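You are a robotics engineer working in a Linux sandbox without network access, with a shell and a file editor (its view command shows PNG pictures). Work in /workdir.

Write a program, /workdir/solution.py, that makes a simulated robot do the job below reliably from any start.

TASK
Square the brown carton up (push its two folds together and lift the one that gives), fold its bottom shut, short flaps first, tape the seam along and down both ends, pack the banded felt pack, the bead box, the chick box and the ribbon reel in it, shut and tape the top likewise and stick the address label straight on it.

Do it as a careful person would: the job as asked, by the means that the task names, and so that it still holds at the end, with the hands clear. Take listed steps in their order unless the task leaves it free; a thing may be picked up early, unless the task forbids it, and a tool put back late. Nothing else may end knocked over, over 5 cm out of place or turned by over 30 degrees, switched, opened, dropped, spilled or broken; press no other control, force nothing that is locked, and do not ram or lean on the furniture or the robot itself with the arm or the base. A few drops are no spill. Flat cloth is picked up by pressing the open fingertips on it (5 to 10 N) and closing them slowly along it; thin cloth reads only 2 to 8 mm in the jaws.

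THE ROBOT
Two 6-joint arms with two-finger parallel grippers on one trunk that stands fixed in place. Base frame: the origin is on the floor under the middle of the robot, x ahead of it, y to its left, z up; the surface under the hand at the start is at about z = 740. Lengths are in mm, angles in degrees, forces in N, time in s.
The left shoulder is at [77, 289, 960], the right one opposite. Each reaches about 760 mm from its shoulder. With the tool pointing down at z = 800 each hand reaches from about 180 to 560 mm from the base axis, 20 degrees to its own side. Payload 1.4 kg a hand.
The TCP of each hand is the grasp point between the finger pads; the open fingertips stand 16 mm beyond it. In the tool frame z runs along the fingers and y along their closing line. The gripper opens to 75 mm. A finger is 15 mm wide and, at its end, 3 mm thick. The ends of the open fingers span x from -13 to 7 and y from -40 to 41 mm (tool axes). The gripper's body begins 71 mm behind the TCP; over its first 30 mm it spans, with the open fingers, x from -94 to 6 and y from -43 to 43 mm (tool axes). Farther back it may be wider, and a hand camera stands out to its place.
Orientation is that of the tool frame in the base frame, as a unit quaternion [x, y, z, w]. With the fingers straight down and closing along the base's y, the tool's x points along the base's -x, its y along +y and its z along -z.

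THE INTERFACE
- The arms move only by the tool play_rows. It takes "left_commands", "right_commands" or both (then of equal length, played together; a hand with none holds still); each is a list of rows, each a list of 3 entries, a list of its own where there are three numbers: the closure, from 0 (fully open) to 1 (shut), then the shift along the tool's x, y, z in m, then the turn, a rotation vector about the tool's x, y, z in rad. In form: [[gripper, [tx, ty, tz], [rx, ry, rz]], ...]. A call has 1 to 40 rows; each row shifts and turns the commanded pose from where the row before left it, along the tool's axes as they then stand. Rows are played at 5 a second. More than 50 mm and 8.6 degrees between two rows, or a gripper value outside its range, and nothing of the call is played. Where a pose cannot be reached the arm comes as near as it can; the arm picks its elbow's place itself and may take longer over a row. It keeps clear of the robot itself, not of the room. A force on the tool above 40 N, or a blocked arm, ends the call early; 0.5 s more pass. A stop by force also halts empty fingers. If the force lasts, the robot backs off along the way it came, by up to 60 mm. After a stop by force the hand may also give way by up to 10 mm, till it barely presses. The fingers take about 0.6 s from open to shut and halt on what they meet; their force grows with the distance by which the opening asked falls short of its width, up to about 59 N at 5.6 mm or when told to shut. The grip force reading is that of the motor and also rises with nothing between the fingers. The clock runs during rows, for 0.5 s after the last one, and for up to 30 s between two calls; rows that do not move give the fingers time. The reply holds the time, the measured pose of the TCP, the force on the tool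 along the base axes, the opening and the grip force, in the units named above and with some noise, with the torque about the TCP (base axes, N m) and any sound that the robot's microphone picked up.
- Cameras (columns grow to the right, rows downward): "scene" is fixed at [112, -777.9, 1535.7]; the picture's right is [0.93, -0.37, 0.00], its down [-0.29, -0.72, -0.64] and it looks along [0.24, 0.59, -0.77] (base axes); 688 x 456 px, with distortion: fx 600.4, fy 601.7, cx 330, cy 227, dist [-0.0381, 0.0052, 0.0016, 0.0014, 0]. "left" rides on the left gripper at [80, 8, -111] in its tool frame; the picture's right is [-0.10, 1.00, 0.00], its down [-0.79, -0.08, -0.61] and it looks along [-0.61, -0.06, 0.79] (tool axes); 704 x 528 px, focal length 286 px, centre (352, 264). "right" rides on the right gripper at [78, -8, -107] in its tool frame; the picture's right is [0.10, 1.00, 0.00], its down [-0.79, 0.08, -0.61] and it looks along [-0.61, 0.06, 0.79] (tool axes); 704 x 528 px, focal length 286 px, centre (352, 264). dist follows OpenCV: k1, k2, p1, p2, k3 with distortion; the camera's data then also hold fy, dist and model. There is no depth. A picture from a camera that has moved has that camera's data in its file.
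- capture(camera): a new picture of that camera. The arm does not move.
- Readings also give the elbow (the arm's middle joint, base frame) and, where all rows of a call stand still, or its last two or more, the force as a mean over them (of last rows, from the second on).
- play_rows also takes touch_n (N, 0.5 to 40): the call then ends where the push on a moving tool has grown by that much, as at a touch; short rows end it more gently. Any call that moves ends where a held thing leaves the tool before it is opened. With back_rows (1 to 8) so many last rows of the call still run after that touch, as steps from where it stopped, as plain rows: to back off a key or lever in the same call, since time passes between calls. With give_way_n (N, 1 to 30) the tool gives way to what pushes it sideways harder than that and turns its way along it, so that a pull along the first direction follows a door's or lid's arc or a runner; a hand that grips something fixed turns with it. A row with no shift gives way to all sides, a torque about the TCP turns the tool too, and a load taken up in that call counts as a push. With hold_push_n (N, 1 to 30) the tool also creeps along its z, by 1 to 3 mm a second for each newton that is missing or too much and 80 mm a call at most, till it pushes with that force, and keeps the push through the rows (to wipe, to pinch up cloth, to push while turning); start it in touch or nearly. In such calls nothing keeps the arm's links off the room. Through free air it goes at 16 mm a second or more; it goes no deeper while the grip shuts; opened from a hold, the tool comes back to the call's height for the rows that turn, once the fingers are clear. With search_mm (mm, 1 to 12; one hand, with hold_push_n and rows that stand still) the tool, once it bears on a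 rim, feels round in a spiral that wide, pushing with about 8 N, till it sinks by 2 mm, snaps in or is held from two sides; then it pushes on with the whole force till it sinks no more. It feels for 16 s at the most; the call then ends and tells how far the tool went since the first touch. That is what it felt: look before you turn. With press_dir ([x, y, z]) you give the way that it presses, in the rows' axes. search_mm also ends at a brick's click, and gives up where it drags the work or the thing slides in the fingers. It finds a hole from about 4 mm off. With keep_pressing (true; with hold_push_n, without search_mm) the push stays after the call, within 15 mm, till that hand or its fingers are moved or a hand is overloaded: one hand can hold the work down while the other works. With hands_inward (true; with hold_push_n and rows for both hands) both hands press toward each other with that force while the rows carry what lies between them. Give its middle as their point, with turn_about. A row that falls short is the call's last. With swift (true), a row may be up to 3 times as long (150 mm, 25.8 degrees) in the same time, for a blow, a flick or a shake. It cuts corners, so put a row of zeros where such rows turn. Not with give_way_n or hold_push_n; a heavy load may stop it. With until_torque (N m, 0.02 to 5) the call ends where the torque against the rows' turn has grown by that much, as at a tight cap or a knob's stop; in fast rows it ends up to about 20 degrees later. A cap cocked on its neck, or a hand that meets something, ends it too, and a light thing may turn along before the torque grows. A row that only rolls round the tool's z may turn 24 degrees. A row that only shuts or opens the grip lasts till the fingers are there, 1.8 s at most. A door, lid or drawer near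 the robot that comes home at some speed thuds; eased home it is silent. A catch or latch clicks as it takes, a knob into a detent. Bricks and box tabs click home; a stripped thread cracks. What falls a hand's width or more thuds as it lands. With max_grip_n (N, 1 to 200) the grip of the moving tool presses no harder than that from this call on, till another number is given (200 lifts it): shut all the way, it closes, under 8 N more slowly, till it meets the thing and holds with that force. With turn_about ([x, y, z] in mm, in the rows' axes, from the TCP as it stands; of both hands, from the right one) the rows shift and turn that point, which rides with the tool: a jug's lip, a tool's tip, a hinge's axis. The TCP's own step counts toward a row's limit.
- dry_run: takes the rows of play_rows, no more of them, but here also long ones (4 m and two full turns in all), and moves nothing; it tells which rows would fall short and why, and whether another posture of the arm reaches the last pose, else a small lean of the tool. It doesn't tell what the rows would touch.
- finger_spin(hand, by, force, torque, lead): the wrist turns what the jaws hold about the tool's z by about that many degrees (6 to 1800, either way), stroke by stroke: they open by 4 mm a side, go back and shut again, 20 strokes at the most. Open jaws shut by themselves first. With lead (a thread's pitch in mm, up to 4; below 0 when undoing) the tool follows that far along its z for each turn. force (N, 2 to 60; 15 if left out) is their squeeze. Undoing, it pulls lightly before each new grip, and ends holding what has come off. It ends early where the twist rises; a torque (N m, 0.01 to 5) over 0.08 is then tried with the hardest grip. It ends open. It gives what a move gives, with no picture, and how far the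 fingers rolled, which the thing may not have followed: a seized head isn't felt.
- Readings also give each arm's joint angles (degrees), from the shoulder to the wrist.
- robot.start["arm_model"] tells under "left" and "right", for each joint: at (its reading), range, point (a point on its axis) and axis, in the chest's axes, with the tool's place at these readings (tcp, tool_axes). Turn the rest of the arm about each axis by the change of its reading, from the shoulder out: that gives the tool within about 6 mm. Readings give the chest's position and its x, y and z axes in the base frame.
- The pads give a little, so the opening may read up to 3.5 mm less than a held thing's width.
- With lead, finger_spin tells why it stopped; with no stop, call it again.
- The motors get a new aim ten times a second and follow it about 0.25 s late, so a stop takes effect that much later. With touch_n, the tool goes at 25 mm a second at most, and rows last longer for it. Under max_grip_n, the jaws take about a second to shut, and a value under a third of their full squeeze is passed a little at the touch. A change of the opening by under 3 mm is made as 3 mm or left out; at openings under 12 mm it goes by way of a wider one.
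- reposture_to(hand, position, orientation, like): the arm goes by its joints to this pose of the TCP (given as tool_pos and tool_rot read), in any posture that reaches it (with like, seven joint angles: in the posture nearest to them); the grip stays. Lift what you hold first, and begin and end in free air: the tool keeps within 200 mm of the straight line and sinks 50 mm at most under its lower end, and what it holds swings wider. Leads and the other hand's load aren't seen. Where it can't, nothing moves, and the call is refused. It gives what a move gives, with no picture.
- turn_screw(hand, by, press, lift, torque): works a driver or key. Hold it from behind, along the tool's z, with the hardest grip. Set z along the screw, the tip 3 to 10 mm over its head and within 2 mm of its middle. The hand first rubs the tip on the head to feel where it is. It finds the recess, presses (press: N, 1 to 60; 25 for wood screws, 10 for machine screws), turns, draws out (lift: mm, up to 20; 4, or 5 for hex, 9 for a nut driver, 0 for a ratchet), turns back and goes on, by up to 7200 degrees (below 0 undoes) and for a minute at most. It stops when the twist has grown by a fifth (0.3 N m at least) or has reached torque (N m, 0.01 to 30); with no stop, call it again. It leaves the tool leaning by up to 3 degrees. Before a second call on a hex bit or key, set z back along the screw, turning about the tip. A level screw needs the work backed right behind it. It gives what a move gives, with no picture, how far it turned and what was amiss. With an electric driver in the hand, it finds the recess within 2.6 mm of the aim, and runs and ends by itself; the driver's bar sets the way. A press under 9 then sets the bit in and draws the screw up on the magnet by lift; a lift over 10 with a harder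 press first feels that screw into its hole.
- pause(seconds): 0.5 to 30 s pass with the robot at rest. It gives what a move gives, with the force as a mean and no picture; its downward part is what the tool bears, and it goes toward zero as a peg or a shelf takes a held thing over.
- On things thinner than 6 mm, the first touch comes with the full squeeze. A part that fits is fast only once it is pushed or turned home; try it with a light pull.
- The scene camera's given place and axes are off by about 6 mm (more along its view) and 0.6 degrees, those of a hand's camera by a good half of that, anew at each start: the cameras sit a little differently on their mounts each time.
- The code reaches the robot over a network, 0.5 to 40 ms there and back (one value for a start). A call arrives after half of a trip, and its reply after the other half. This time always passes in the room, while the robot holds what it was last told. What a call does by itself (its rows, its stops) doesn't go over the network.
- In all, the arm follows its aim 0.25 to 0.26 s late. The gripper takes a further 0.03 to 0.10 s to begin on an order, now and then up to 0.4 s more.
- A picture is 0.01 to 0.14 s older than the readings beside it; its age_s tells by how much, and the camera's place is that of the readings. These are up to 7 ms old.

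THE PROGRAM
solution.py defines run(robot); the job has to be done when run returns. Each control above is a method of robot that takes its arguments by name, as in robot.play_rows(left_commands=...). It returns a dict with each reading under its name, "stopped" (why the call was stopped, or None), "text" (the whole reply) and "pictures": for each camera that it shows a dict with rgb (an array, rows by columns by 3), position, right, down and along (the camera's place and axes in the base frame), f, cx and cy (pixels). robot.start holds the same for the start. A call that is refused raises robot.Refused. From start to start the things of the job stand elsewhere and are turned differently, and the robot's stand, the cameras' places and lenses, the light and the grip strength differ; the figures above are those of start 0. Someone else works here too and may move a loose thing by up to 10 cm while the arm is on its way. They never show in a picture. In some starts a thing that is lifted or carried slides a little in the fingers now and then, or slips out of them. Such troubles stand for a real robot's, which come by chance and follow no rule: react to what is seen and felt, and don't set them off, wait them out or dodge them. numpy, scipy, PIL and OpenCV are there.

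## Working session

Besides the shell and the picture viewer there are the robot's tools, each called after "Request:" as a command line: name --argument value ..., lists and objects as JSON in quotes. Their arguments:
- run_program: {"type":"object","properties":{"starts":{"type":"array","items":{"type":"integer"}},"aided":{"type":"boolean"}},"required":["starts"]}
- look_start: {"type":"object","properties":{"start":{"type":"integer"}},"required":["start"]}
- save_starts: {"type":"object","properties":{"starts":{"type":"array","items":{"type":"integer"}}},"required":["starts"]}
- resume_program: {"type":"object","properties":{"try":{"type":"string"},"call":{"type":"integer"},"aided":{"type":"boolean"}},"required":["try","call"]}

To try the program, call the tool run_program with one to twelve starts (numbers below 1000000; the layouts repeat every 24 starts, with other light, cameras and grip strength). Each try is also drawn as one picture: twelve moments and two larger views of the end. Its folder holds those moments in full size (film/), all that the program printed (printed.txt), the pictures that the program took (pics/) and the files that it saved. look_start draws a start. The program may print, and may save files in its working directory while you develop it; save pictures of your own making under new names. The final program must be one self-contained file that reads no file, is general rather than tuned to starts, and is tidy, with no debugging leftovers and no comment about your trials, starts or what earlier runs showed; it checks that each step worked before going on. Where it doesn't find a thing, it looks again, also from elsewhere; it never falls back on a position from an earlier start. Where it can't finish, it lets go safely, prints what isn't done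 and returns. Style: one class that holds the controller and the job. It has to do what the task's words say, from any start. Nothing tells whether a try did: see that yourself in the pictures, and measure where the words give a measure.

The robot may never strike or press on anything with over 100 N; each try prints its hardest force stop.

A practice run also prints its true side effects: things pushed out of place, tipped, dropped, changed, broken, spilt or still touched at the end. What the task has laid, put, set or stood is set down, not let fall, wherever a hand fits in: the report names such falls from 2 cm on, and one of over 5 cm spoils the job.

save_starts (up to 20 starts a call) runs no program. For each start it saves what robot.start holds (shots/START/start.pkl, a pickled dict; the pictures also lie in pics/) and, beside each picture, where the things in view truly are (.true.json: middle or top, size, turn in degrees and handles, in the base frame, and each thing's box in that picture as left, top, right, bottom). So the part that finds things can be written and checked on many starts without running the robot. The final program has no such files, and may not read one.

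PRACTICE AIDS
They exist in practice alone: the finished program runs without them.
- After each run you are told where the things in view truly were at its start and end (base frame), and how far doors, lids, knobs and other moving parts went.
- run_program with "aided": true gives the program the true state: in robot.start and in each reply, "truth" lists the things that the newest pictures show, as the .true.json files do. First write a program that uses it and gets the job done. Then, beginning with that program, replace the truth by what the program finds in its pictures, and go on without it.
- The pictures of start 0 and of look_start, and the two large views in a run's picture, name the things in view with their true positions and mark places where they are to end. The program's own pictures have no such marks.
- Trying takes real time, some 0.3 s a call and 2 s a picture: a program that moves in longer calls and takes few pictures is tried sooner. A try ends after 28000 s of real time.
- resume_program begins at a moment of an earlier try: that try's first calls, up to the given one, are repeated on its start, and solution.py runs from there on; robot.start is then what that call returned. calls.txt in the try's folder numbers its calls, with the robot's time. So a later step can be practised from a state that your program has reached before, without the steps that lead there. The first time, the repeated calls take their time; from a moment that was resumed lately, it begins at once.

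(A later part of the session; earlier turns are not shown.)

```bash
cd /workdir; for k in 1 16 13; do echo "--- $k"; grep -vE '^ *[0-9]+ +[0-9.]+ +(fit|BOX)' runs/101_start$k/log.txt | cut -c1-220 | tail -n 32; done
```

```text
--- 1
 38  57.9 survey flat 0.99 [450 -102 -90]; gun 0.98 [630 -558 5]; feeder 0.81 [634 158 -90]; ribbon 0.88 [431 281 11]; felt 0.97 [305 244 79]; bead 0.69 [388 133 160]; chick 0.71 [645 29 136];
 38  57.9 == step 0 find the things cpu 19
 48  87.8 == step 1 turn the tape gun to the hand cpu 0
          skew -88
 69 146.5 == step 2 square the carton up cpu 5
 80 173.4 == step 3 stand it bottom up cpu 2
 96 203.0 == step 4 fold the bottom's short flaps cpu 6
112 250.0 == step 5 crease the bottom's short flaps cpu 5
130 292.5 == step 6 fold the bottom's long flaps cpu 4
Trouble while trying to tape the bottom: the hands find no way to the carton.
Trouble while trying to tape the bottom: the hands find no way to the carton.
Trouble while trying to tape the bottom: the hands find no way to the carton.
Trouble while trying to tape the bottom: the hands find no way to the carton.
Trouble while trying to tape the bottom: the hands find no way to the carton.
FAIL Trouble('5 attempts to tape the bottom have failed') [('achieve', 2065)]
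--- 16
 38  58.1 survey flat 0.96 [493 -270 -20]; gun 0.96 [716 -562 27]; feeder 0.85 [687 33 -117]; ribbon 0.96 [383 173 9]; felt 0.97 [536 163 111]; bead 0.89 [389 -65 157]; chick 0.75 [459 31 -11];
 38  58.1 == step 0 find the things cpu 19
 48  89.3 == step 1 turn the tape gun to the hand cpu 0
          skew -88
101 227.2 == step 2 square the carton up cpu 21
112 254.0 == step 3 stand it bottom up cpu 2
128 283.9 == step 4 fold the bottom's short flaps cpu 6
  !! 137 stopped in row 2 (left hand): the held thing left the tool; the commanded pose is now the measured one {}
144 335.5 == step 5 crease the bottom's short flaps cpu 5
162 376.2 == step 6 fold the bottom's long flaps cpu 4
  !! 173 stopped in row 1 (right hand): the held thing left the tool; the commanded pose is now the measured one {}
Trouble while trying to tape the bottom: an arm was stopped on its way.
Trouble while trying to tape the bottom: the hands find no way to the carton.
Trouble while trying to tape the bottom: the hands find no way to the carton.
Trouble while trying to tape the bottom: the hands find no way to the carton.
Trouble while trying to tape the bottom: the hands find no way to the carton.
FAIL Trouble('5 attempts to tape the bottom have failed') [('achieve', 2065)]
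--- 13
  !! 266  {'heard': 'snap'}
277 572.1 == step 7 tape the bottom cpu 12
          skew -87
285 595.7 == step 8 lay the carton down cpu 5
296 622.5 == step 9 stand it top up cpu 2
332 675.5 inside felt pack True
332 675.5 felt [6 37 20] 179; bead [-115 360 14] -40; chick [-86 494 17] 69; ribbon [-216 505 12] -109;
332 675.5 == step 10 pack the felt pack cpu 3
352 702.6 inside bead box True
352 702.6 felt [6 37 20] 179; bead [4 38 47] -1; chick [-86 494 17] 69; ribbon [-216 505 12] -109;
352 702.6 == step 11 pack the bead box cpu 2
388 752.8 inside chick box True
388 752.8 felt [6 37 20] 179; bead [4 38 47] -1; chick [6 -40 23] -1; ribbon [-216 505 12] -109;
388 752.8 == step 12 pack the chick box cpu 3
424 807.4 inside ribbon reel True
424 807.4 felt [7 37 20] 179; bead [4 38 47] -1; chick [5 -41 23] -1; ribbon [5 -34 53] 99;
424 807.4 == step 13 pack the ribbon reel cpu 3
424 807.4 == step 14 choose a place for the packed carton cpu 0
451 852.4 == step 15 fold the top's short flaps cpu 5
466 896.8 == step 16 crease the top's short flaps cpu 4
484 934.5 == step 17 fold the top's long flaps cpu 4
  !! 499 stopped in row 15 (right hand): the held thing left the tool; the commanded pose is now the measured one {}
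Trouble while trying to tape the top: an arm was stopped on its way.
  !! 522  {'right hand out of reach, approached as far as the arm can': 'row 11 (row 11: joint 6 at its end (1 is at the shoulder); short by 10.0 mm and 4.0 degrees)'}
Trouble while trying to tape the top: an arm was stopped on its way.
  !! 543  {'right hand out of reach, approached as far as the arm can': 'row 23 (row 23: joint 6 at its end (1 is at the shoulder); short by 5.0 mm and 7.0 degrees)'}
Trouble while trying to tape the top: an arm was stopped on its way.
  !! 550  {'right hand out of reach, approached as far as the arm can': 'row 22 (row 22: joint 6 at its end (1 is at the shoulder); short by 6.0 mm and 7.0 degrees)'}
Trouble while trying to tape the top: an arm was stopped on its way.
  !! 571  {'right hand out of reach, approached as far as the arm can': 'row 23 (row 23: joint 6 at its end (1 is at the shoulder); short by 5.0 mm and 7.0 degrees)'}
Trouble while trying to tape the top: an arm was stopped on its way.
FAIL Trouble('5 attempts to tape the top have failed') [('achieve', 2065)]
```

```bash
cd /workdir && grep -vE '^ *[0-9]+ +[0-9.]+ +(fit|BOX)' runs/101_start3/log.txt | cut -c1-220
```

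```text
 38  58.0 survey flat 0.99 [412 -249 -178]; gun 0.99 [515 -653 6]; feeder 0.82 [520 60 -90]; ribbon 0.96 [254 -3 11]; felt 0.98 [375 187 85]; bead 0.75 [196 181 184]; chick 0.80 [334 -26 91];
 38  58.0 == step 0 find the things cpu 20
 48  88.2 == step 1 turn the tape gun to the hand cpu 0
Trouble while trying to square the carton up: the flat carton doesn't come to where it has room.
Trouble while trying to square the carton up: the flat carton doesn't come to where it has room.
          skew 89
207 451.4 == step 2 square the carton up cpu 106
          skew 4
218 477.0 == step 3 stand it bottom up cpu 2
235 508.0 == step 4 fold the bottom's short flaps cpu 6
250 551.6 == step 5 crease the bottom's short flaps cpu 4
268 592.8 == step 6 fold the bottom's long flaps cpu 4
  !! 304  {'heard': 'rip, rip'}
  !! 321  {'heard': 'snap'}
332 714.9 == step 7 tape the bottom cpu 4
          skew 89
340 739.5 == step 8 lay the carton down cpu 5
351 765.2 == step 9 stand it top up cpu 2
387 820.5 inside felt pack True
387 820.5 felt [4 36 20] -0; bead [-300 394 14] 16; chick [-27 493 17] -78; ribbon [-206 226 12] 102;
387 820.5 == step 10 pack the felt pack cpu 4
Trouble while trying to pack the bead box: the fingers missed the bead box.
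421 889.3 inside bead box False
421 889.3 felt [4 36 20] -0; bead [-4 161 14] -162; chick [-25 493 17] -78; ribbon [-205 227 12] 102;
450 932.9 inside bead box True
450 932.9 felt [4 36 20] -0; bead [8 38 47] 179; chick [-26 493 17] -78; ribbon [-206 226 12] 102;
450 932.9 == step 11 pack the bead box cpu 14
486 990.3 inside chick box True
486 990.3 felt [4 36 20] -0; bead [8 38 47] 179; chick [2 -39 25] 181; ribbon [-206 226 12] 102;
486 990.3 == step 12 pack the chick box cpu 6
506 1020.3 inside ribbon reel True
506 1020.3 felt [4 36 20] -0; bead [8 37 47] 179; chick [2 -39 25] 181; ribbon [9 -32 54] 18;
506 1020.3 == step 13 pack the ribbon reel cpu 3
506 1020.3 == step 14 choose a place for the packed carton cpu 0
533 1065.2 == step 15 fold the top's short flaps cpu 7
548 1110.6 == step 16 crease the top's short flaps cpu 4
566 1151.2 == step 17 fold the top's long flaps cpu 4
  !! 586  {'heard': 'snap, rip'}
  !! 617  {'heard': 'rip, snap, rip'}
  !! 619  {'heard': 'snap'}
630 1273.3 == step 18 tape the top cpu 3
640 1288.2 == step 19 put the tape gun back cpu 0
669 1363.9 label seen [0.0 -30.0 0.0]
669 1363.9 label true [2 -29 50] yaw -89 [840.0, 840.0] True
669 1363.9 == step 20 stick the label on cpu 3
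670 1367.3 == step 21 take the hands away cpu 0
```

```bash
cd /workdir && tail -n 32 runs/101_start1/log.txt | cut -c1-200 | head -24; cat runs/101_start1/calls.txt | sed -n 128,142p | cut -c1-150; echo; sed -n '/step 6/,$p' runs/101_start16/log.txt | cut -c1-200 | head -30;  sed -n '/step 17/,$p' runs/101_start13/log.txt | cut -c1-200 | head -30
```

```text
 72 156.6    fit carton 1 x1 0.98 [447 -167 0 3 -1 1 -0 1 0 -2 -1 -1] d [-0 -0 0]
 80 173.4    fit carton 2 x1 0.94 [413 -93 1 2 0 1 -7 7 -1 1 -2 1] d [-12 7 1]
 80 173.4 BOX [397 -94 864] az141  bbf:-4 fbf:1 rw:88
 80 173.4 == step 3 stand it bottom up cpu 2
 83 181.0    fit carton 2 x1 0.99 [415 -92 -1 2 0 1 -5 2 -0 -0 -2 1] d [2 0 -1]
 96 203.0    fit carton 2 x1 0.96 [414 -86 -1 2 49 54 -4 -5 -1 1 0 -1] d [1 7 -1]
 96 203.0 BOX [394 -89 864] az140  bbf:-4 btf:1 fbf:-2 lbf:53 rbf:47 rw:88
 96 203.0 == step 4 fold the bottom's short flaps cpu 6
 99 207.8    fit carton 2 x1 0.97 [414 -87 -1 2 48 54 -3 -2 0 -1 0 -1] d [-0 -1 -1]
112 250.0    fit carton 2 x1 0.94 [413 -88 2 2 90 90 -3 -2 -1 1 -1 -1] d [-1 -3 2]
112 250.0 BOX [390 -89 864] az139  bbf:-4 fbf:-1 lbf:90 rbf:87 rw:92
112 250.0 == step 5 crease the bottom's short flaps cpu 5
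115 256.6    fit carton 2 x1 0.99 [411 -88 -4 -1 90 90 -4 -2 -1 1 -1 0] d [-1 0 -4]
130 292.5    fit carton 2 x1 0.99 [409 -80 -1 3 90 90 48 49 -3 1 -0 -4] d [-4 8 -1]
130 292.5 BOX [390 -85 864] az140  bbf:45 btf:2 fbf:49 lbf:90 rbf:89 rw:88
130 292.5 == step 6 fold the bottom's long flaps cpu 4
Trouble while trying to tape the bottom: the hands find no way to the carton.
135 295.3    fit carton 2 x1 0.98 [409 -80 0 2 90 90 49 49 -3 1 1 -4] d [0 1 0]
135 295.3 BOX [390 -85 864] az140  bbf:45 btf:2 fbf:49 lbf:90 rbf:89 rw:88
Trouble while trying to tape the bottom: the hands find no way to the carton.
140 298.0    fit carton 2 x1 0.99 [409 -80 -0 3 90 90 48 49 -3 1 2 -5] d [0 -0 -0]
140 298.0 BOX [390 -85 864] az140  bbf:45 btf:2 fbf:49 lbf:90 rbf:89 rw:88
Trouble while trying to tape the bottom: the hands find no way to the carton.
145 300.8    fit carton 2 x1 0.98 [408 -80 0 2 90 90 49 49 -3 1 2 -6] d [-0 -0 0]
128 292.5 s play_rows
129 292.5 s capture
130 292.5 s capture
131 293.7 s play_rows
132 294.4 s play_rows
133 295.3 s play_rows
134 295.3 s capture
135 295.3 s capture
136 296.4 s play_rows
137 297.1 s play_rows
138 298.0 s play_rows
139 298.0 s capture
140 298.1 s capture
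141 299.1 s play_rows
142 299.9 s play_rows

162 376.2 == step 6 fold the bottom's long flaps cpu 4
165 385.1    fit gun 1 x1 0.54 [648 -558 35] d [11 -5 3]
165 385.1    fit gun 1 x1 0.96 [671 -567 33] d [34 -13 1]
167 386.6    fit gun 1 x1 0.98 [673 -569 32] d [1 -2 -2]
  !! 173 stopped in row 1 (right hand): the held thing left the tool; the commanded pose is now the measured one {}
Trouble while trying to tape the bottom: an arm was stopped on its way.
178 404.4    fit carton 2 x1 0.99 [413 -126 -0 -3 90 90 50 48 -2 -0 3 -3] d [-1 1 -0]
178 404.4 BOX [407 -125 864] az149  bbf:48 btf:2 fbf:46 ftf:-1 lbf:95 rbf:90 rw:91
Trouble while trying to tape the bottom: the hands find no way to the carton.
183 407.1    fit carton 2 x1 0.98 [411 -127 -0 -4 90 90 49 47 -1 -0 3 -2] d [-2 -1 -0]
183 407.1 BOX [407 -125 864] az149  bbf:48 btf:2 fbf:46 ftf:-1 lbf:95 rbf:90 rw:91
Trouble while trying to tape the bottom: the hands find no way to the carton.
188 409.9    fit carton 2 x1 0.98 [411 -126 0 -5 90 90 49 47 -1 -0 3 -2] d [-0 1 0]
188 409.9 BOX [407 -125 864] az149  bbf:48 btf:2 fbf:46 ftf:-1 lbf:95 rbf:90 rw:91
Trouble while trying to tape the bottom: the hands find no way to the carton.
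193 412.8    fit carton 2 x1 0.98 [411 -126 -0 -4 90 90 49 47 -1 2 3 -2] d [0 -0 -0]
193 412.8 BOX [407 -125 864] az149  bbf:48 btf:2 fbf:46 ftf:-1 lbf:95 rbf:90 rw:91
Trouble while trying to tape the bottom: the hands find no way to the carton.
198 415.5    fit carton 2 x1 0.99 [412 -126 -0 -4 90 90 50 47 -1 2 4 -2] d [1 -0 -0]
198 415.5 BOX [407 -125 864] az149  bbf:48 btf:2 fbf:46 ftf:-1 lbf:95 rbf:90 rw:91
FAIL Trouble('5 attempts to tape the bottom have failed') [('achieve', 2065)]
484 934.5 == step 17 fold the top's long flaps cpu 4
487 941.7    fit gun 1 x1 0.97 [575 -524 29] d [0 -2 0]
494 952.2    fit carton 1 x1 0.95 [430 -105 0 0 90 90 42 47 90 90 90 90] d [-0 -0 0]
  !! 499 stopped in row 15 (right hand): the held thing left the tool; the commanded pose is now the measured one {}
Trouble while trying to tape the top: an arm was stopped on its way.
504 971.3    fit carton 2 x1 0.89 [437 -110 1 2 90 90 90 90 90 90 90 90] d [7 -6 1]
504 971.3    fit carton 2 x8 0.89 [437 -110 1 2 90 90 90 90 90 90 90 90] d [7 -5 1]
504 971.3 BOX [435 -120 790] az144  btf:51 fbf:90 ftf:52 lbf:90 ltf:88 rtf:89 rw:91
507 980.0    fit carton 2 x1 0.83 [438 -110 0 2 90 90 90 90 90 90 90 90] d [1 0 0]
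511 993.5    fit carton 2 x1 0.87 [437 -108 4 0 90 90 90 90 90 90 90 90] d [-8 -8 4]
511 993.5    fit carton 2 x8 0.87 [438 -108 4 0 90 90 90 90 90 90 90 90] d [-7 -8 4]
511 993.5 BOX [436 -117 790] az144  btf:51 ftf:52 lbf:90 ltf:88 rbf:90 rtf:89 rw:91
514 1001.6    fit gun 1 x1 -0.01 [575 -524 29] d [0 0 0]
514 1001.6    fit gun 1 x1 -0.01 [575 -524 29] d [0 0 0]
517 1011.0    fit gun 2 x1 -0.01 [575 -524 29] d [0 0 0]
517 1011.0    fit gun 2 x1 0.30 [702 -369 24] d [2 15 8]
517 1011.0    fit gun 2 x1 0.40 [612 -471 -48] d [16 1 8]
517 1011.0    fit gun 2 x1 0.29 [671 -276 73] d [-17 28 17]
520 1012.9    fit gun 2 x1 -0.01 [575 -524 29] d [0 0 0]
520 1012.9    fit gun 2 x1 0.31 [703 -379 20] d [3 5 4]
520 1012.9    fit gun 2 x1 0.56 [608 -474 -50] d [12 -2 6]
  !! 522  {'right hand out of reach, approached as far as the arm can': 'row 11 (row 11: joint 6 at its end (1 is at the shoulder); short by 10.0 mm and 4.0 degrees)'}
Trouble while trying to tape the top: an arm was stopped on its way.
527 1032.8    fit carton 2 x1 0.90 [436 -109 -1 1 90 90 90 90 90 90 90 90] d [-1 -1 -1]
527 1032.8 BOX [435 -117 790] az144  bbf:90 btf:51 ftf:52 ltf:88 rbf:90 rtf:89 rw:91
530 1039.7    fit carton 2 x1 0.80 [438 -108 1 1 90 90 90 90 90 90 90 90] d [2 1 1]
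530 1039.7    fit carton 2 x1 0.79 [439 -108 1 1 90 90 90 90 90 90 90 90] d [3 2 1]
534 1053.2    fit carton 2 x1 0.89 [439 -106 4 0 90 90 90 90 90 90 90 90] d [-6 -6 4]
534 1053.2    fit carton 2 x8 0.89 [439 -105 4 0 90 90 90 90 90 90 90 90] d [-6 -5 4]
534 1053.2 BOX [437 -115 790] az144  bbf:90 btf:51 ftf:52 ltf:88 rbf:90 rtf:89 rw:91
```

```bash
cd /workdir && cat > /tmp/h1.py <<'E'
import sys; sys.path.insert(0,'/workdir')
from x3 import *
g=Dev(None,None,at=(101,130,1)); explain(g); loud(g)
print(f0(g.box[0]),arctan(g.box[1][1,0],g.box[1][0,0]),g.work,f0(g.bends))
try: g.seal()
except Trouble as e: print(e,[f.name for f in traceback.extract_tb(e.__traceback__)])
E
python3 /tmp/h1.py
```

```text
[409 -80 867] -38.11102202218921 [ 425. -100.] [3 90 90 48 49 -3 1 -0 -4]
 no way left
   knot 0 reach 14 free 5 apart 5 rigid 5 margin 55 gap 3 arms 282 [36 10 118 -6 57 38]
   knot 1 reach 16 free 0 apart 0 rigid 0 margin 60 gap -8 arms -99 [41 22 110 -12 62 41]
   knot 2 reach 15 free 0 apart 0 rigid 0 margin 62 gap -8 arms -99 [42 22 113 -20 67 44]
   knot 3 reach 14 free 0 apart 0 rigid 0 margin 64 gap -8 arms -99 [42 24 111 -19 66 44]
   knot 4 reach 14 free 0 apart 0 rigid 0 margin 64 gap -8 arms -99 [42 25 108 -18 66 44]
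   knot 5 reach 14 free 5 apart 5 rigid 0 margin 56 gap 3 arms 267 [38 12 119 -16 63 42]
 no way right
   knot 0 reach 30 free 18 apart 18 rigid 18 margin 56 gap 6 arms 433 [15 -1 118 26 63 62]
   knot 1 reach 33 free 0 apart 0 rigid 0 margin 55 gap -6 arms -99 [18 14 113 18 59 63]
   knot 2 reach 33 free 0 apart 0 rigid 0 margin 55 gap -6 arms -99 [16 15 112 19 59 63]
   knot 3 reach 32 free 0 apart 0 rigid 0 margin 56 gap -6 arms -99 [15 15 111 20 58 62]
   knot 4 reach 31 free 0 apart 0 rigid 0 margin 56 gap -6 arms -99 [14 16 110 20 58 61]
   knot 5 reach 29 free 17 apart 17 rigid 0 margin 58 gap 6 arms 455 [11 2 116 27 61 60]
the hands find no way to the carton ['<module>', 'seal', 'bring', 'shift', 'approach', 'begin']
```

```bash
cd /workdir && cat vw.py; ls runs/101_start13/pics | tail -n 30 | tr '\n' ' '; sed -n 485,505p runs/101_start13/calls.txt | cut -c1-150; python3 - <<'E'
import pickle,glob
for run,lo in (('101_start13',485),('101_start16',163)):
  for f in sorted(glob.glob('/workdir/runs/%s/v*.pkl'%run)):
    n=int(f.split('/v')[-1][:-4])
    if n<lo: continue
    d=pickle.load(open(f,'rb'))
    for t in d['truth'] or []:
        if 'gun' in t['name']: print(run,n,d['hand'],{k:v for k,v in t.items() if k!='name'})
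E
```

```text
"vw.py RUN START call call ... : sheet of views with the present models drawn"
import sys; sys.path.insert(0,'/workdir')
from per import *
d=glob.glob('/workdir/runs/%03d_start%s'%(int(sys.argv[1]),sys.argv[2]))[0]; I=[]
for c in sys.argv[3:]:
    c,*names=c.split(':'); c=int(c)
    D=pickle.load(open(d+'/v%03d.pkl'%c,'rb')); k=min(int(os.path.basename(f)[:-3]) for f in glob.glob(d+'/state/*.pk') if int(os.path.basename(f)[:-3])>=c+bool(names)*2 or f==max(glob.glob(d+'/state/*.pk'),key=lambda f:int(os.path.basename(f)[:-3])))
    g=Dev(None,None,at=1); g.__dict__.update(pickle.load(open(d+'/state/%d.pk'%k,'rb'))); v=View(D['hand'],D['q'],D['pic'],g.white[D['hand']])
    M={n.replace('_',' '):g.model(n.replace('_',' ')) for n in names}; im=draw(g,v,M,{n:(m['guess'],) for n,m in M.items()}); cv2.putText(im,str(c),(5,25),0,.8,(0,255,255),2); I.append(im)
sheet(I,min(len(I),3),scale=1 if len(I)<3 else .75)
591_right.json 591_right.png 597_left.json 597_left.png 598_right.json 598_right.png 605_left.json 605_left.png 606_right.json 606_right.png 608_left.json 608_left.png 609_right.json 609_right.png 612_left.json 612_left.png 613_right.json 613_right.png 615_left.json 615_left.png 616_right.json 616_right.png 619_left.json 619_left.png 620_right.json 620_right.png 627_left.json 627_left.png 628_right.json 628_right.png 485 937.8 s play_rows
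486 941.7 s play_rows
487 941.7 s capture
488 942.6 s play_rows
489 944.3 s play_rows
490 945.0 s play_rows
491 946.3 s play_rows
492 948.5 s play_rows
493 952.2 s play_rows
494 952.2 s capture
495 953.8 s play_rows
496 956.1 s play_rows
497 958.1 s play_rows
498 959.8 s play_rows
499 965.1 s play_rows
500 968.1 s play_rows
501 968.8 s play_rows
502 971.3 s play_rows
503 971.3 s capture
504 971.3 s capture
505 980.0 s play_rows
101_start13 487 right {'centre': [424.0, -558.0, 769.0], 'size': [307.0, 125.0, 58.0], 'yaw': 28.0, 'tilt': 0, 'foot_top_z': [740.0, 798.0], 'handles': [[350.0, -618.0, 769.0]]}
101_start13 494 left {'centre': [413.0, -555.0, 835.0], 'size': [307.0, 125.0, 58.0], 'yaw': 28.0, 'tilt': 4, 'foot_top_z': [795.0, 875.0], 'handles': [[338.0, -614.0, 839.0]]}
101_start13 514 right {'centre': [609.0, -397.0, 769.0], 'size': [307.0, 125.0, 58.0], 'yaw': 114.0, 'tilt': 0, 'foot_top_z': [740.0, 798.0], 'handles': [[663.0, -475.0, 769.0]]}
101_start13 516 left {'centre': [609.0, -397.0, 769.0], 'size': [307.0, 125.0, 58.0], 'yaw': 114.0, 'tilt': 0, 'foot_top_z': [740.0, 798.0], 'handles': [[663.0, -475.0, 769.0]]}
101_start13 517 right {'centre': [609.0, -397.0, 769.0], 'size': [307.0, 125.0, 58.0], 'yaw': 114.0, 'tilt': 0, 'foot_top_z': [740.0, 798.0], 'handles': [[663.0, -475.0, 769.0]]}
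101_start13 519 left {'centre': [609.0, -397.0, 769.0], 'size': [307.0, 125.0, 58.0], 'yaw': 114.0, 'tilt': 0, 'foot_top_z': [740.0, 798.0], 'handles': [[663.0, -475.0, 769.0]]}
101_start13 520 right {'centre': [609.0, -397.0, 769.0], 'size': [307.0, 125.0, 58.0], 'yaw': 114.0, 'tilt': 0, 'foot_top_z': [740.0, 798.0], 'handles': [[663.0, -475.0, 769.0]]}
101_start16 165 right {'centre': [524.0, -599.0, 769.0], 'size': [307.0, 125.0, 58.0], 'yaw': 31.0, 'tilt': 0, 'foot_top_z': [740.0, 798.0], 'handles': [[453.0, -663.0, 769.0]]}
101_start16 167 right {'centre': [524.0, -599.0, 769.0], 'size': [307.0, 125.0, 58.0], 'yaw': 31.0, 'tilt': 0, 'foot_top_z': [740.0, 798.0], 'handles': [[453.0, -663.0, 769.0]]}
```

```bash
cd /workdir && python3 - <<'E'
import pickle,cv2,numpy as np
I=[pickle.load(open('/workdir/runs/101_start13/v%d.pkl'%n,'rb'))['pic']['rgb'][...,::-1] for n in (514,517,520,516)]
cv2.imwrite('v/s.png',np.vstack([np.hstack(I[:2]),np.hstack(I[2:])]))
E
cat src/28_sight.py
```

```text
# What the things look like: hue and saturation from and to, and the most brightness beside the table's.
COLOURS = {"carton": (22, 40, 0.27, 0.8, 2), "gun": (-10, 12, 0.42, 1, 2), "feeder": (200, 225, 0.09, 0.32, 0.62),
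           "felt pack": (312, 348, 0.2, 0.6, 2), "bead box": (205, 222, 0.4, 1, 2), "chick box": (40, 60, 0.5, 1, 2),
           "ribbon reel": (115, 160, 0.3, 1, 2)}
FEEDER, LABEL, LABEL_PLACE = vec(59.5, 54.2, 35.6), vec(38, 57, 0.1), vec(0, -30, 75)
# The panels of the flat carton: middle, slope, half length and half width.
FLAT = ((0, 0, 1.9, 0, 112, 48), (0, 0, 1.9, 0, 106.5, 124.4), (-36, 0, 7.9, 2, 76, 45), (-35, 0, 7.9, 2, 71.3, 121.2),
        (151, 0, 10.6, 0, 111, 48), (150, 0, 10.6, 0, 106.7, 124.4), (186, 0, 4.4, 2, 76, 45), (185, 0, 4.4, 2, 71.3, 121.2))
OPEN_TIPS = np.array([(5.5, -39.1, 15), (5.5, 39.1, 15)], float)
TURNS = {"flat carton": range(-180, 0, 10), "gun": range(-56, 57, 8), "feeder": range(-130, -49, 10), "ribbon reel": (0,),
         **dict.fromkeys(("felt pack", "bead box", "chick box"), range(0, 180, 15))}
FAIR_MATCH, GOOD_MATCH = 0.5, 0.8
SHIFTS = [70 * heading(deg) for deg in range(0, 360, 60)] + [25 * Z, -25 * Z]
GATES = (24, 16, 10, 6, 4, 2.5, 1.5, 1.5)
CAMERA, SIGHT = vec(80, 0, -111), unit(vec(-0.3, 0, 1))
MAP_STEP = 4.0
MAP = np.stack(np.meshgrid(np.arange(60, 760, MAP_STEP), np.arange(-740, 460, MAP_STEP), TABLE, indexing="ij"), -1)[:, :, 0]

# How far the errors of an arm (joints, base, camera's place, camera's turn) may lie from none, and from the calibrated ones.
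UNKNOWN = vec(0.6, 0.6, 0.7, 3, 2, 2.5, 12, 4, 5, 4, 3, 5, 0.3, 0.3, 0.3)
SLACK = np.repeat([0.3, 2, 0.01, 0.01], [6, 3, 3, 3])

# Joint angles from which the hands look over the table, and which together show the errors of the joints.
SURVEY = {"left": ((22, 0, 108, 78, 87, 22), (1, 25, 78, 76, 78, 1), (14, 35, 72, 52, 90, 14), (29, 15, 125, 11, 40, 106),
                   (37, 49, 42, 75, 38, -12), (64, 52, 45, 68, 112, -41), (52, 32, 96, 6, 107, -71),
                   (22, 12, 121, 30, 37, -97), (58, -20, 156, -11, 102, -46)),
          "right": ((0, -4, 112, 79, 90, 0), (-32, 37, 64, 78, 82, -33), (-31, 19, 101, 67, 43, -85),
                    (7, -29, 165, -7, 106, -88), (66, 26, 109, 77, 138, -83), (31, 34, 64, 78, 83, 31),
                    (64, -5, 123, 42, 126, 89), (-22, 34, 97, 63, 44, 80), (-17, -76, 139, 64, 86, -39))}


def placed(blocks, centre, axes):
    return [(centre + axes @ middle, axes @ own, half) for middle, own, half in blocks]


def disc(centre, radius, half_height):
    return [(centre, turn(Z, deg), vec(1.017 * radius * cos(15), 1.017 * radius * sin(15), half_height)) for deg in range(0, 180, 30)]


def panels(skew, upper, lower):
    """Blocks for the walls and flaps of a carton, about its middle; the flaps' angles come in the order of FLAPS."""
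    across, blocks = heading(90 - skew), []
    for (axis, sign), up, down in zip(FLAPS.values(), upper, lower):
        out = sign * (np.cross(across, Z), Y)[axis]
        middle = sign * (HALF_LENGTH * X, HALF_WIDTH * across)[axis] + out * CARD / 2
        half, height = ((HALF_WIDTH, SHORT_CREASE), (HALF_LENGTH, HALF_HEIGHT))[axis]
        blocks.append((middle, frame(Z, out), vec(CARD / 2, half, height)))
        for end, deg in ((1, up), (-1, down)):
            way = end * cos(deg) * Z - sin(deg) * out
            blocks.append((middle + end * height * Z + way * FLAP / 2, frame(way, cos(deg) * out + end * sin(deg) * Z),
                           vec(CARD / 2, half - 3.3, FLAP / 2)))
    return blocks


def looks(name):
    """Blocks for the coloured parts of a thing that keeps its shape, about the point on the table that tells its place."""
    if name == "gun":
        return disc(ROLL + (GUN_HEIGHT + 23.5) * Z, 36.8, 3) + [(vec(-227.3, 31, GUN_HEIGHT), np.eye(3), vec(65.3, 10, 15.6))]
    if name == "flat carton":
        return [(vec(*middle), turn(Y, -slope), vec(half_length, half_width, 1.9)) for *middle, slope, half_length, half_width in FLAT]
    if name == "felt pack":
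        return [(vec(37.5 * side, 0, 24.2), np.eye(3), vec(17.5, 26.1, 2)) for side in (1, -1)]
    half = GOODS.get(name, FEEDER)
    return disc(half[2] * Z, half[0] - 2, half[2] + 0.6) if half[0] == half[1] else [(half[2] * Z, np.eye(3), half)]


def on_table(place):
    """The pose that belongs to x, y and a turn."""
    return vec(*place[:2], TABLE), turn(Z, place[2])


def rigid_model(name, place, spread=(30, 30, 20)):
    """What fit needs to know of a thing that keeps its shape."""
    blocks = looks(name)
    return dict(colour=name.replace("flat ", ""), shape=lambda p: placed(blocks, *on_table(p)), guess=vec(*place), spread=vec(*spread))


def footprint(block):
    """A level block drawn out up and down without end."""
    centre, axes, half = block
    return centre, axes, np.where(np.abs(axes[2]) > 0.9, 2000, half)


def spots(block):
    """Points spread over a level block."""
    centre, axes, half = block
    x, y = combinations(np.linspace(-1, 1, 7), np.linspace(-1, 1, 5))
    return centre + times(x * half[0], axes[:, 0]) + times(y * half[1], axes[:, 1])


def patch(place, first, last, half_width):
    """A piece of the table and all above it, from first to last along the heading of a place."""
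    origin, axes = on_table(place)
    return origin + axes[:, 0] * (first + last) / 2, axes, vec((last - first) / 2, half_width, 2000)


def between(start, goal, share, pivot=HALF_WIDTH * X):
    """The place of a thing on its way to another, as it turns about a point of its own: the flat carton's middle."""
    first, last = (place[:2] + (turn(Z, place[2]) @ pivot)[:2] for place in (start, goal))
    azimuth = start[2] + share * (goal[2] - start[2])
    return vec(*first + share * (last - first) - (turn(Z, azimuth) @ pivot)[:2], azimuth)


def bulk(name, place):
    """The blocks that the arms have to keep clear of, for a thing at a place."""
    origin, axes = on_table(place)
    if name == "gun":
        return gun_blocks(lying_gun(place))
    if name == "feeder":
        return {name: (origin + FEEDER[2] * Z, axes, FEEDER), "feeder label": (origin + axes @ LABEL_PLACE, axes, LABEL)}
    if name == "flat carton":
        return {"carton": (origin + axes @ vec(HALF_WIDTH, 0, 6), axes, vec(186, 124, 6))}
    return {name: (origin + GOODS[name][2] * Z, axes, GOODS[name])}


def carton_model(box, angles):
    """What fit needs to know of the opened carton; its angles are its skew and those of its upper and lower flaps."""
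    centre, axes = box
    loose = np.r_[1 if min(angles[1:5]) > 85 or min(angles[5:]) > 85 else 10, np.where(angles[1:] > 85, 0.01, 5 + angles[1:] / 4)]
    return dict(colour="carton", guess=np.r_[centre[:2], 0, angles], spread=np.r_[25, 25, 12, loose],
                shape=lambda p: placed(panels(p[3], p[4:8], p[8:]), vec(*p[:2], centre[2]), turn(Z, p[2]) @ axes))


def ray_gaps(origins, directions, blocks):
    """The angle (rad) by which each ray misses the blocks; it is negative for a ray that hits."""
    middle, axes, half = (np.array(part) for part in zip(*blocks))
    start = origins @ axes - middle[:, None] @ axes
    way, half = directions @ axes, half[:, None]
    one, two = [1, 2, 0], [2, 0, 1]
    beyond = np.abs(np.cross(start, way)) - half[..., one] * np.abs(way[..., two]) - half[..., two] * np.abs(way[..., one])
    return ((beyond / np.sqrt(1.0001 - way ** 2)).max(-1) / np.maximum(-(start * way).sum(-1), 80)).min(0)


class View:
    """A picture of a hand's camera, with the joint readings at which it was taken."""

    def __init__(self, hand, q, picture, white):
        self.hand, self.q, self.focal, self.middle = hand, q, picture["f"], vec(picture["cx"], picture["cy"]) - 0.5
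        position, tool = forward(hand, q)[:2]
        self.mount = tool.T @ (picture["position"] - position), tool.T @ frame(picture["along"], picture["right"])
        self.edges = {}
        self.rgb = np.float32(picture["rgb"] / white)
        self.hue, self.saturation, self.value = cv2.split(cv2.cvtColor(cv2.GaussianBlur(self.rgb, (0, 0), 1.1), cv2.COLOR_RGB2HSV))

    def camera(self, error):
        """The camera's true place and axes, given the errors of the joints, of the arm's base and of the mount."""
        position, tool = forward(self.hand, self.q + offsets(self.q, error))[:2]
        twist = Rotation.from_rotvec(error[12:], degrees=True).as_matrix()
        return position + error[6:9] + tool @ (self.mount[0] + error[9:12]), tool @ twist @ self.mount[1]

    def pixels(self, points, error):
        origin, axes = self.camera(error)
        local = (points - origin) @ axes
        return self.middle + self.focal * local[..., :2] / np.maximum(local[..., 2:], 1)

    def mask(self, colour):
        first, last, pale, strong, bright = COLOURS[colour]
        mask = ((self.hue - first) % 360 < last - first) & (pale < self.saturation) & (self.saturation < strong)
        return cv2.morphologyEx(np.uint8(mask & (0.07 < self.value) & (self.value < bright)), cv2.MORPH_OPEN, np.ones((3, 3)))

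    def patches(self, colour):
        """The mask of a colour, with printed fields and other gaps filled in."""
        mask = self.mask(colour)
        for contour in cv2.findContours(cv2.morphologyEx(mask, cv2.MORPH_CLOSE, np.ones((5, 5))), cv2.RETR_EXTERNAL, cv2.CHAIN_APPROX_SIMPLE)[0]:
            cv2.fillConvexPoly(mask, cv2.convexHull(contour), 1)
        return mask

    def hidden(self):
        """Where the picture shows the robot's dark parts."""
        return np.uint8((self.value < 0.52) & (self.saturation < 0.14))

    @staticmethod
    def sample(image, pixels):
        pixels = np.float32(pixels)
        return cv2.remap(np.float32(image), pixels[..., 0], pixels[..., 1], cv2.INTER_LINEAR, borderValue=(np.nan,) * 3)

    def rays(self, pixels):
        return unit(np.column_stack([(pixels - self.middle) / self.focal, np.ones(len(pixels))]))

    def outline(self, colour):
        if colour not in self.edges:
            self.edges[colour] = self.trace(colour)
        return self.edges[colour]

    def trace(self, colour):
        """Rays, in the camera's axes, to the edge of what has a colour where nothing dark lies beyond, and just outside it."""
        contours = [c[:, 0] for c in cv2.findContours(self.mask(colour), cv2.RETR_EXTERNAL, cv2.CHAIN_APPROX_NONE)[0] if len(c) > 24]
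        if not contours:
            return np.zeros((2, 0, 3))
        points = np.vstack([c[::3] for c in contours])
        tangent = np.vstack([(np.roll(c, -3, 0) - np.roll(c, 3, 0))[::3] for c in contours]) + 1e-6
        out = unit(tangent[:, ::-1] * vec(-1, 1))
        across = points[:, None] + out[:, None] * np.arange(-3, 4.1, 0.5)[:, None]
        colours = self.sample(self.rgb, across)
        step = colours[:, :2].mean(1) - colours[:, -2:].mean(1)
        inside = ((colours - colours[:, -2:].mean(1, keepdims=True)) * step[:, None]).sum(-1) / ((step ** 2).sum(-1)[:, None] + 1e-6)
        points = points + out * (np.clip(inside, 0, 1).sum(1, keepdims=True) / 2 - 2.85)
        good = (self.sample(self.value, across)[:, -1] > 0.5) & (np.linalg.norm(step, axis=1) > 0.15)
        return np.array([self.rays(points[good]), self.rays(points[good] + out[good])])


def fingertip_hint(views):
    """A function that tells how far the open fingertips, as one hand's views show them, lie from where its errors put them."""
    view, found = views[0], []
    position, tool = forward(view.hand, view.q + offsets(view.q, np.zeros(15)))[:2]
    image = np.percentile([other.value + other.saturation for other in views], 75, axis=0)
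    for tip in OPEN_TIPS:
        end, shaft = view.pixels(position + np.array([tip, tip - vec(2, -np.sign(tip[1]), 10)]) @ tool.T, np.zeros(15))
        pixels = end + np.stack(np.meshgrid(*[np.arange(-24, 24, 0.25)] * 2), -1)
        window = view.sample(image, pixels)
        parts = cv2.connectedComponents(np.uint8(window < np.percentile(window, (4, 70)).mean()))[1]
        finger = pixels[parts == np.bincount(parts[-1])[1:].argmax() + 1]
        reach = finger @ unit(end - shaft)
        found.append(finger[reach > reach.max() - 2].mean(0))

    def hint(errors):
        mount = np.r_[np.zeros(9), errors[view.hand][9:]]
        return (view.pixels(position + OPEN_TIPS @ tool.T, mount) - found).ravel() / 0.8

    return hint
```

View /workdir/v/s.png

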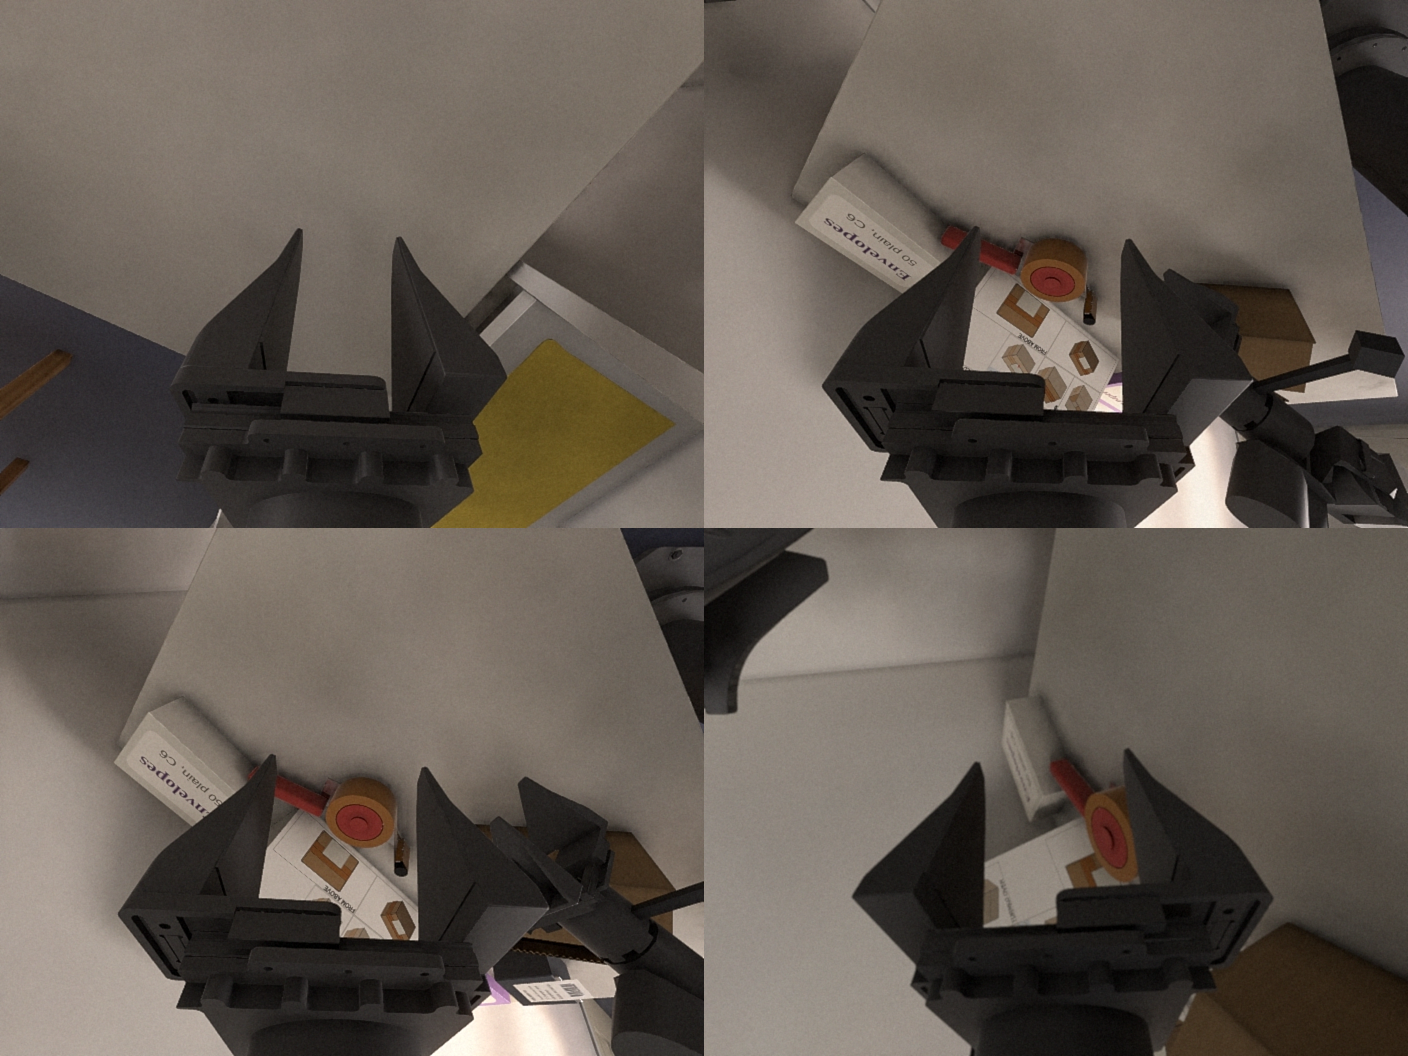

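```bash
cd /workdir && python3 - <<'E'
import sys; sys.path.insert(0,'/workdir')
from dev import *
for st,cs in ((16,range(168,176)),(13,range(488,501))):
  for c in cs:
    try: d=load_state(101,c,st)
    except IndexError: continue
    r=d['reading']; print(st,c,'t%.1f'%r['t'],f0(r['right_tool_pos']),'w',r['right_grip_width'],'f',r['right_grip_force'],f1(r['right_force']),f2(r['right_moment']),r.get('heard'),(r['stopped'] or '')[:60])
print(load_state(101,173,16)['reading']['text'][:900])
E
```

```text
16 168 t387.5 [499 -649 836] w 48.0 f 0.0 [2.6 -2.9 -0.3] [0.03 -0.03 0.01] None 
16 169 t389.2 [505 -654 780] w 48.0 f 0.0 [2.5 -3.2 -0.4] [0.05 -0.04 0.01] None 
16 170 t389.9 [501 -651 769] w 48.0 f 0.0 [0.6 -2.5 -0.3] [-0.04 0.02 -0.01] None 
16 171 t391.2 [501 -651 768] w 21.9 f 50.8 [-2.1 1.8 0.1] [-0.03 -0.15 -0.01] None 
16 172 t393.4 [489 -647 837] w 26.6 f 6.2 [-1.2 -0.5 -2.2] [-0.27 -0.21 -0.14] None 
16 173 t395.1 [493 -645 840] w 0.0 f 35.7 [-0.5 0.5 -1.3] [-0.04 0.02 -0.01] None stopped in row 1 (right hand): the held thing left the tool;
16 174 t395.8 [492 -645 839] w 0.0 f 36.1 [-0.2 0.1 0.4] [0.00 -0.04 0.01] None 
16 175 t396.8 [484 -639 818] w 0.0 f 35.5 [-2.5 3.9 0.4] [0.00 -0.04 -0.03] None 
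13 488 t942.6 [391 -587 831] w 48.2 f 0.1 [-0.9 2.6 -0.2] [0.01 -0.03 0.01] None 
13 489 t944.3 [393 -592 765] w 48.2 f 0.1 [-0.2 -0.2 0.2] [0.03 0.04 0.02] None 
13 490 t945.0 [393 -590 763] w 48.2 f 0.2 [0.2 -0.3 0.1] [0.02 0.00 -0.01] None 
13 491 t946.3 [392 -589 763] w 21.8 f 52.3 [-0.1 -0.1 -0.1] [-0.03 -0.04 0.01] None 
13 492 t948.5 [381 -587 832] w 21.8 f 52.2 [0.2 0.4 -4.5] [-0.16 0.21 -0.02] None 
13 493 t952.2 [381 -586 832] w 21.8 f 52.0 [0.6 0.0 -4.7] [-0.18 0.18 0.03] None 
13 494 t952.2 [381 -586 832] w 21.8 f 52.0 [0.6 0.0 -4.7] [-0.18 0.18 0.03] None 
13 495 t953.8 [381 -587 832] w 21.8 f 51.8 [-0.3 0.4 -5.2] [-0.19 0.20 -0.02] None 
13 496 t956.1 [381 -587 832] w 21.8 f 51.9 [0.3 0.4 -3.9] [-0.19 0.15 0.00] None 
13 497 t958.1 [381 -587 832] w 21.8 f 51.8 [-0.4 -0.1 -4.3] [-0.17 0.16 -0.01] None 
13 498 t959.8 [381 -587 832] w 21.8 f 52.3 [0.4 0.2 -4.7] [-0.20 0.19 0.01] None 
13 499 t965.1 [518 -457 925] w 0.0 f 40.1 [0.0 0.1 -0.3] [0.02 0.02 0.01] None stopped in row 15 (right hand): the held thing left the tool
13 500 t968.1 [518 -458 925] w 0.0 f 40.4 [0.6 -0.2 0.3] [-0.02 -0.02 0.01] None 
t: 395.1
left_tool_pos: [348.9, 397.8, 1056.9]
left_tool_rot: [-0.16, 0.952, 0.042, 0.259]
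left_force: [-2.2, -0.2, -0.5]
left_moment: [0.02, -0.02, -0.03]
left_grip_width: 60.3
left_grip_force: 0.1
left_joint angles: [-18.8, -9.2, 0.0, 97.8, 61.0, 90.0, 0.3]
left_elbow: [38.8, 293.1, 1221.0]
right_tool_pos: [492.7, -645.0, 840.1]
right_tool_rot: [0.971, 0.204, 0.12, -0.039]
right_force: [-0.5, 0.5, -1.3]
right_moment: [-0.04, 0.02, -0.01]
right_grip_width: 0.0
right_grip_force: 35.7
right_joint angles: [-46.9, 69.4, 0.0, 31.7, 75.4, 75.9, 109.7]
right_elbow: [242.1, -494.9, 1053.1]
left joints allow a turn about the tool's z of: [120.0, -120.0]
chest position: [0.1, -0.2, 959.9]
chest axes: [[1.0, 0.0, 0.0], [0.0, 1.0, 0.0], [0.0, 0.0, 1.0]]
stopped in row 1 (right hand): the held thing left the tool; the commanded pose is now the measured one
```

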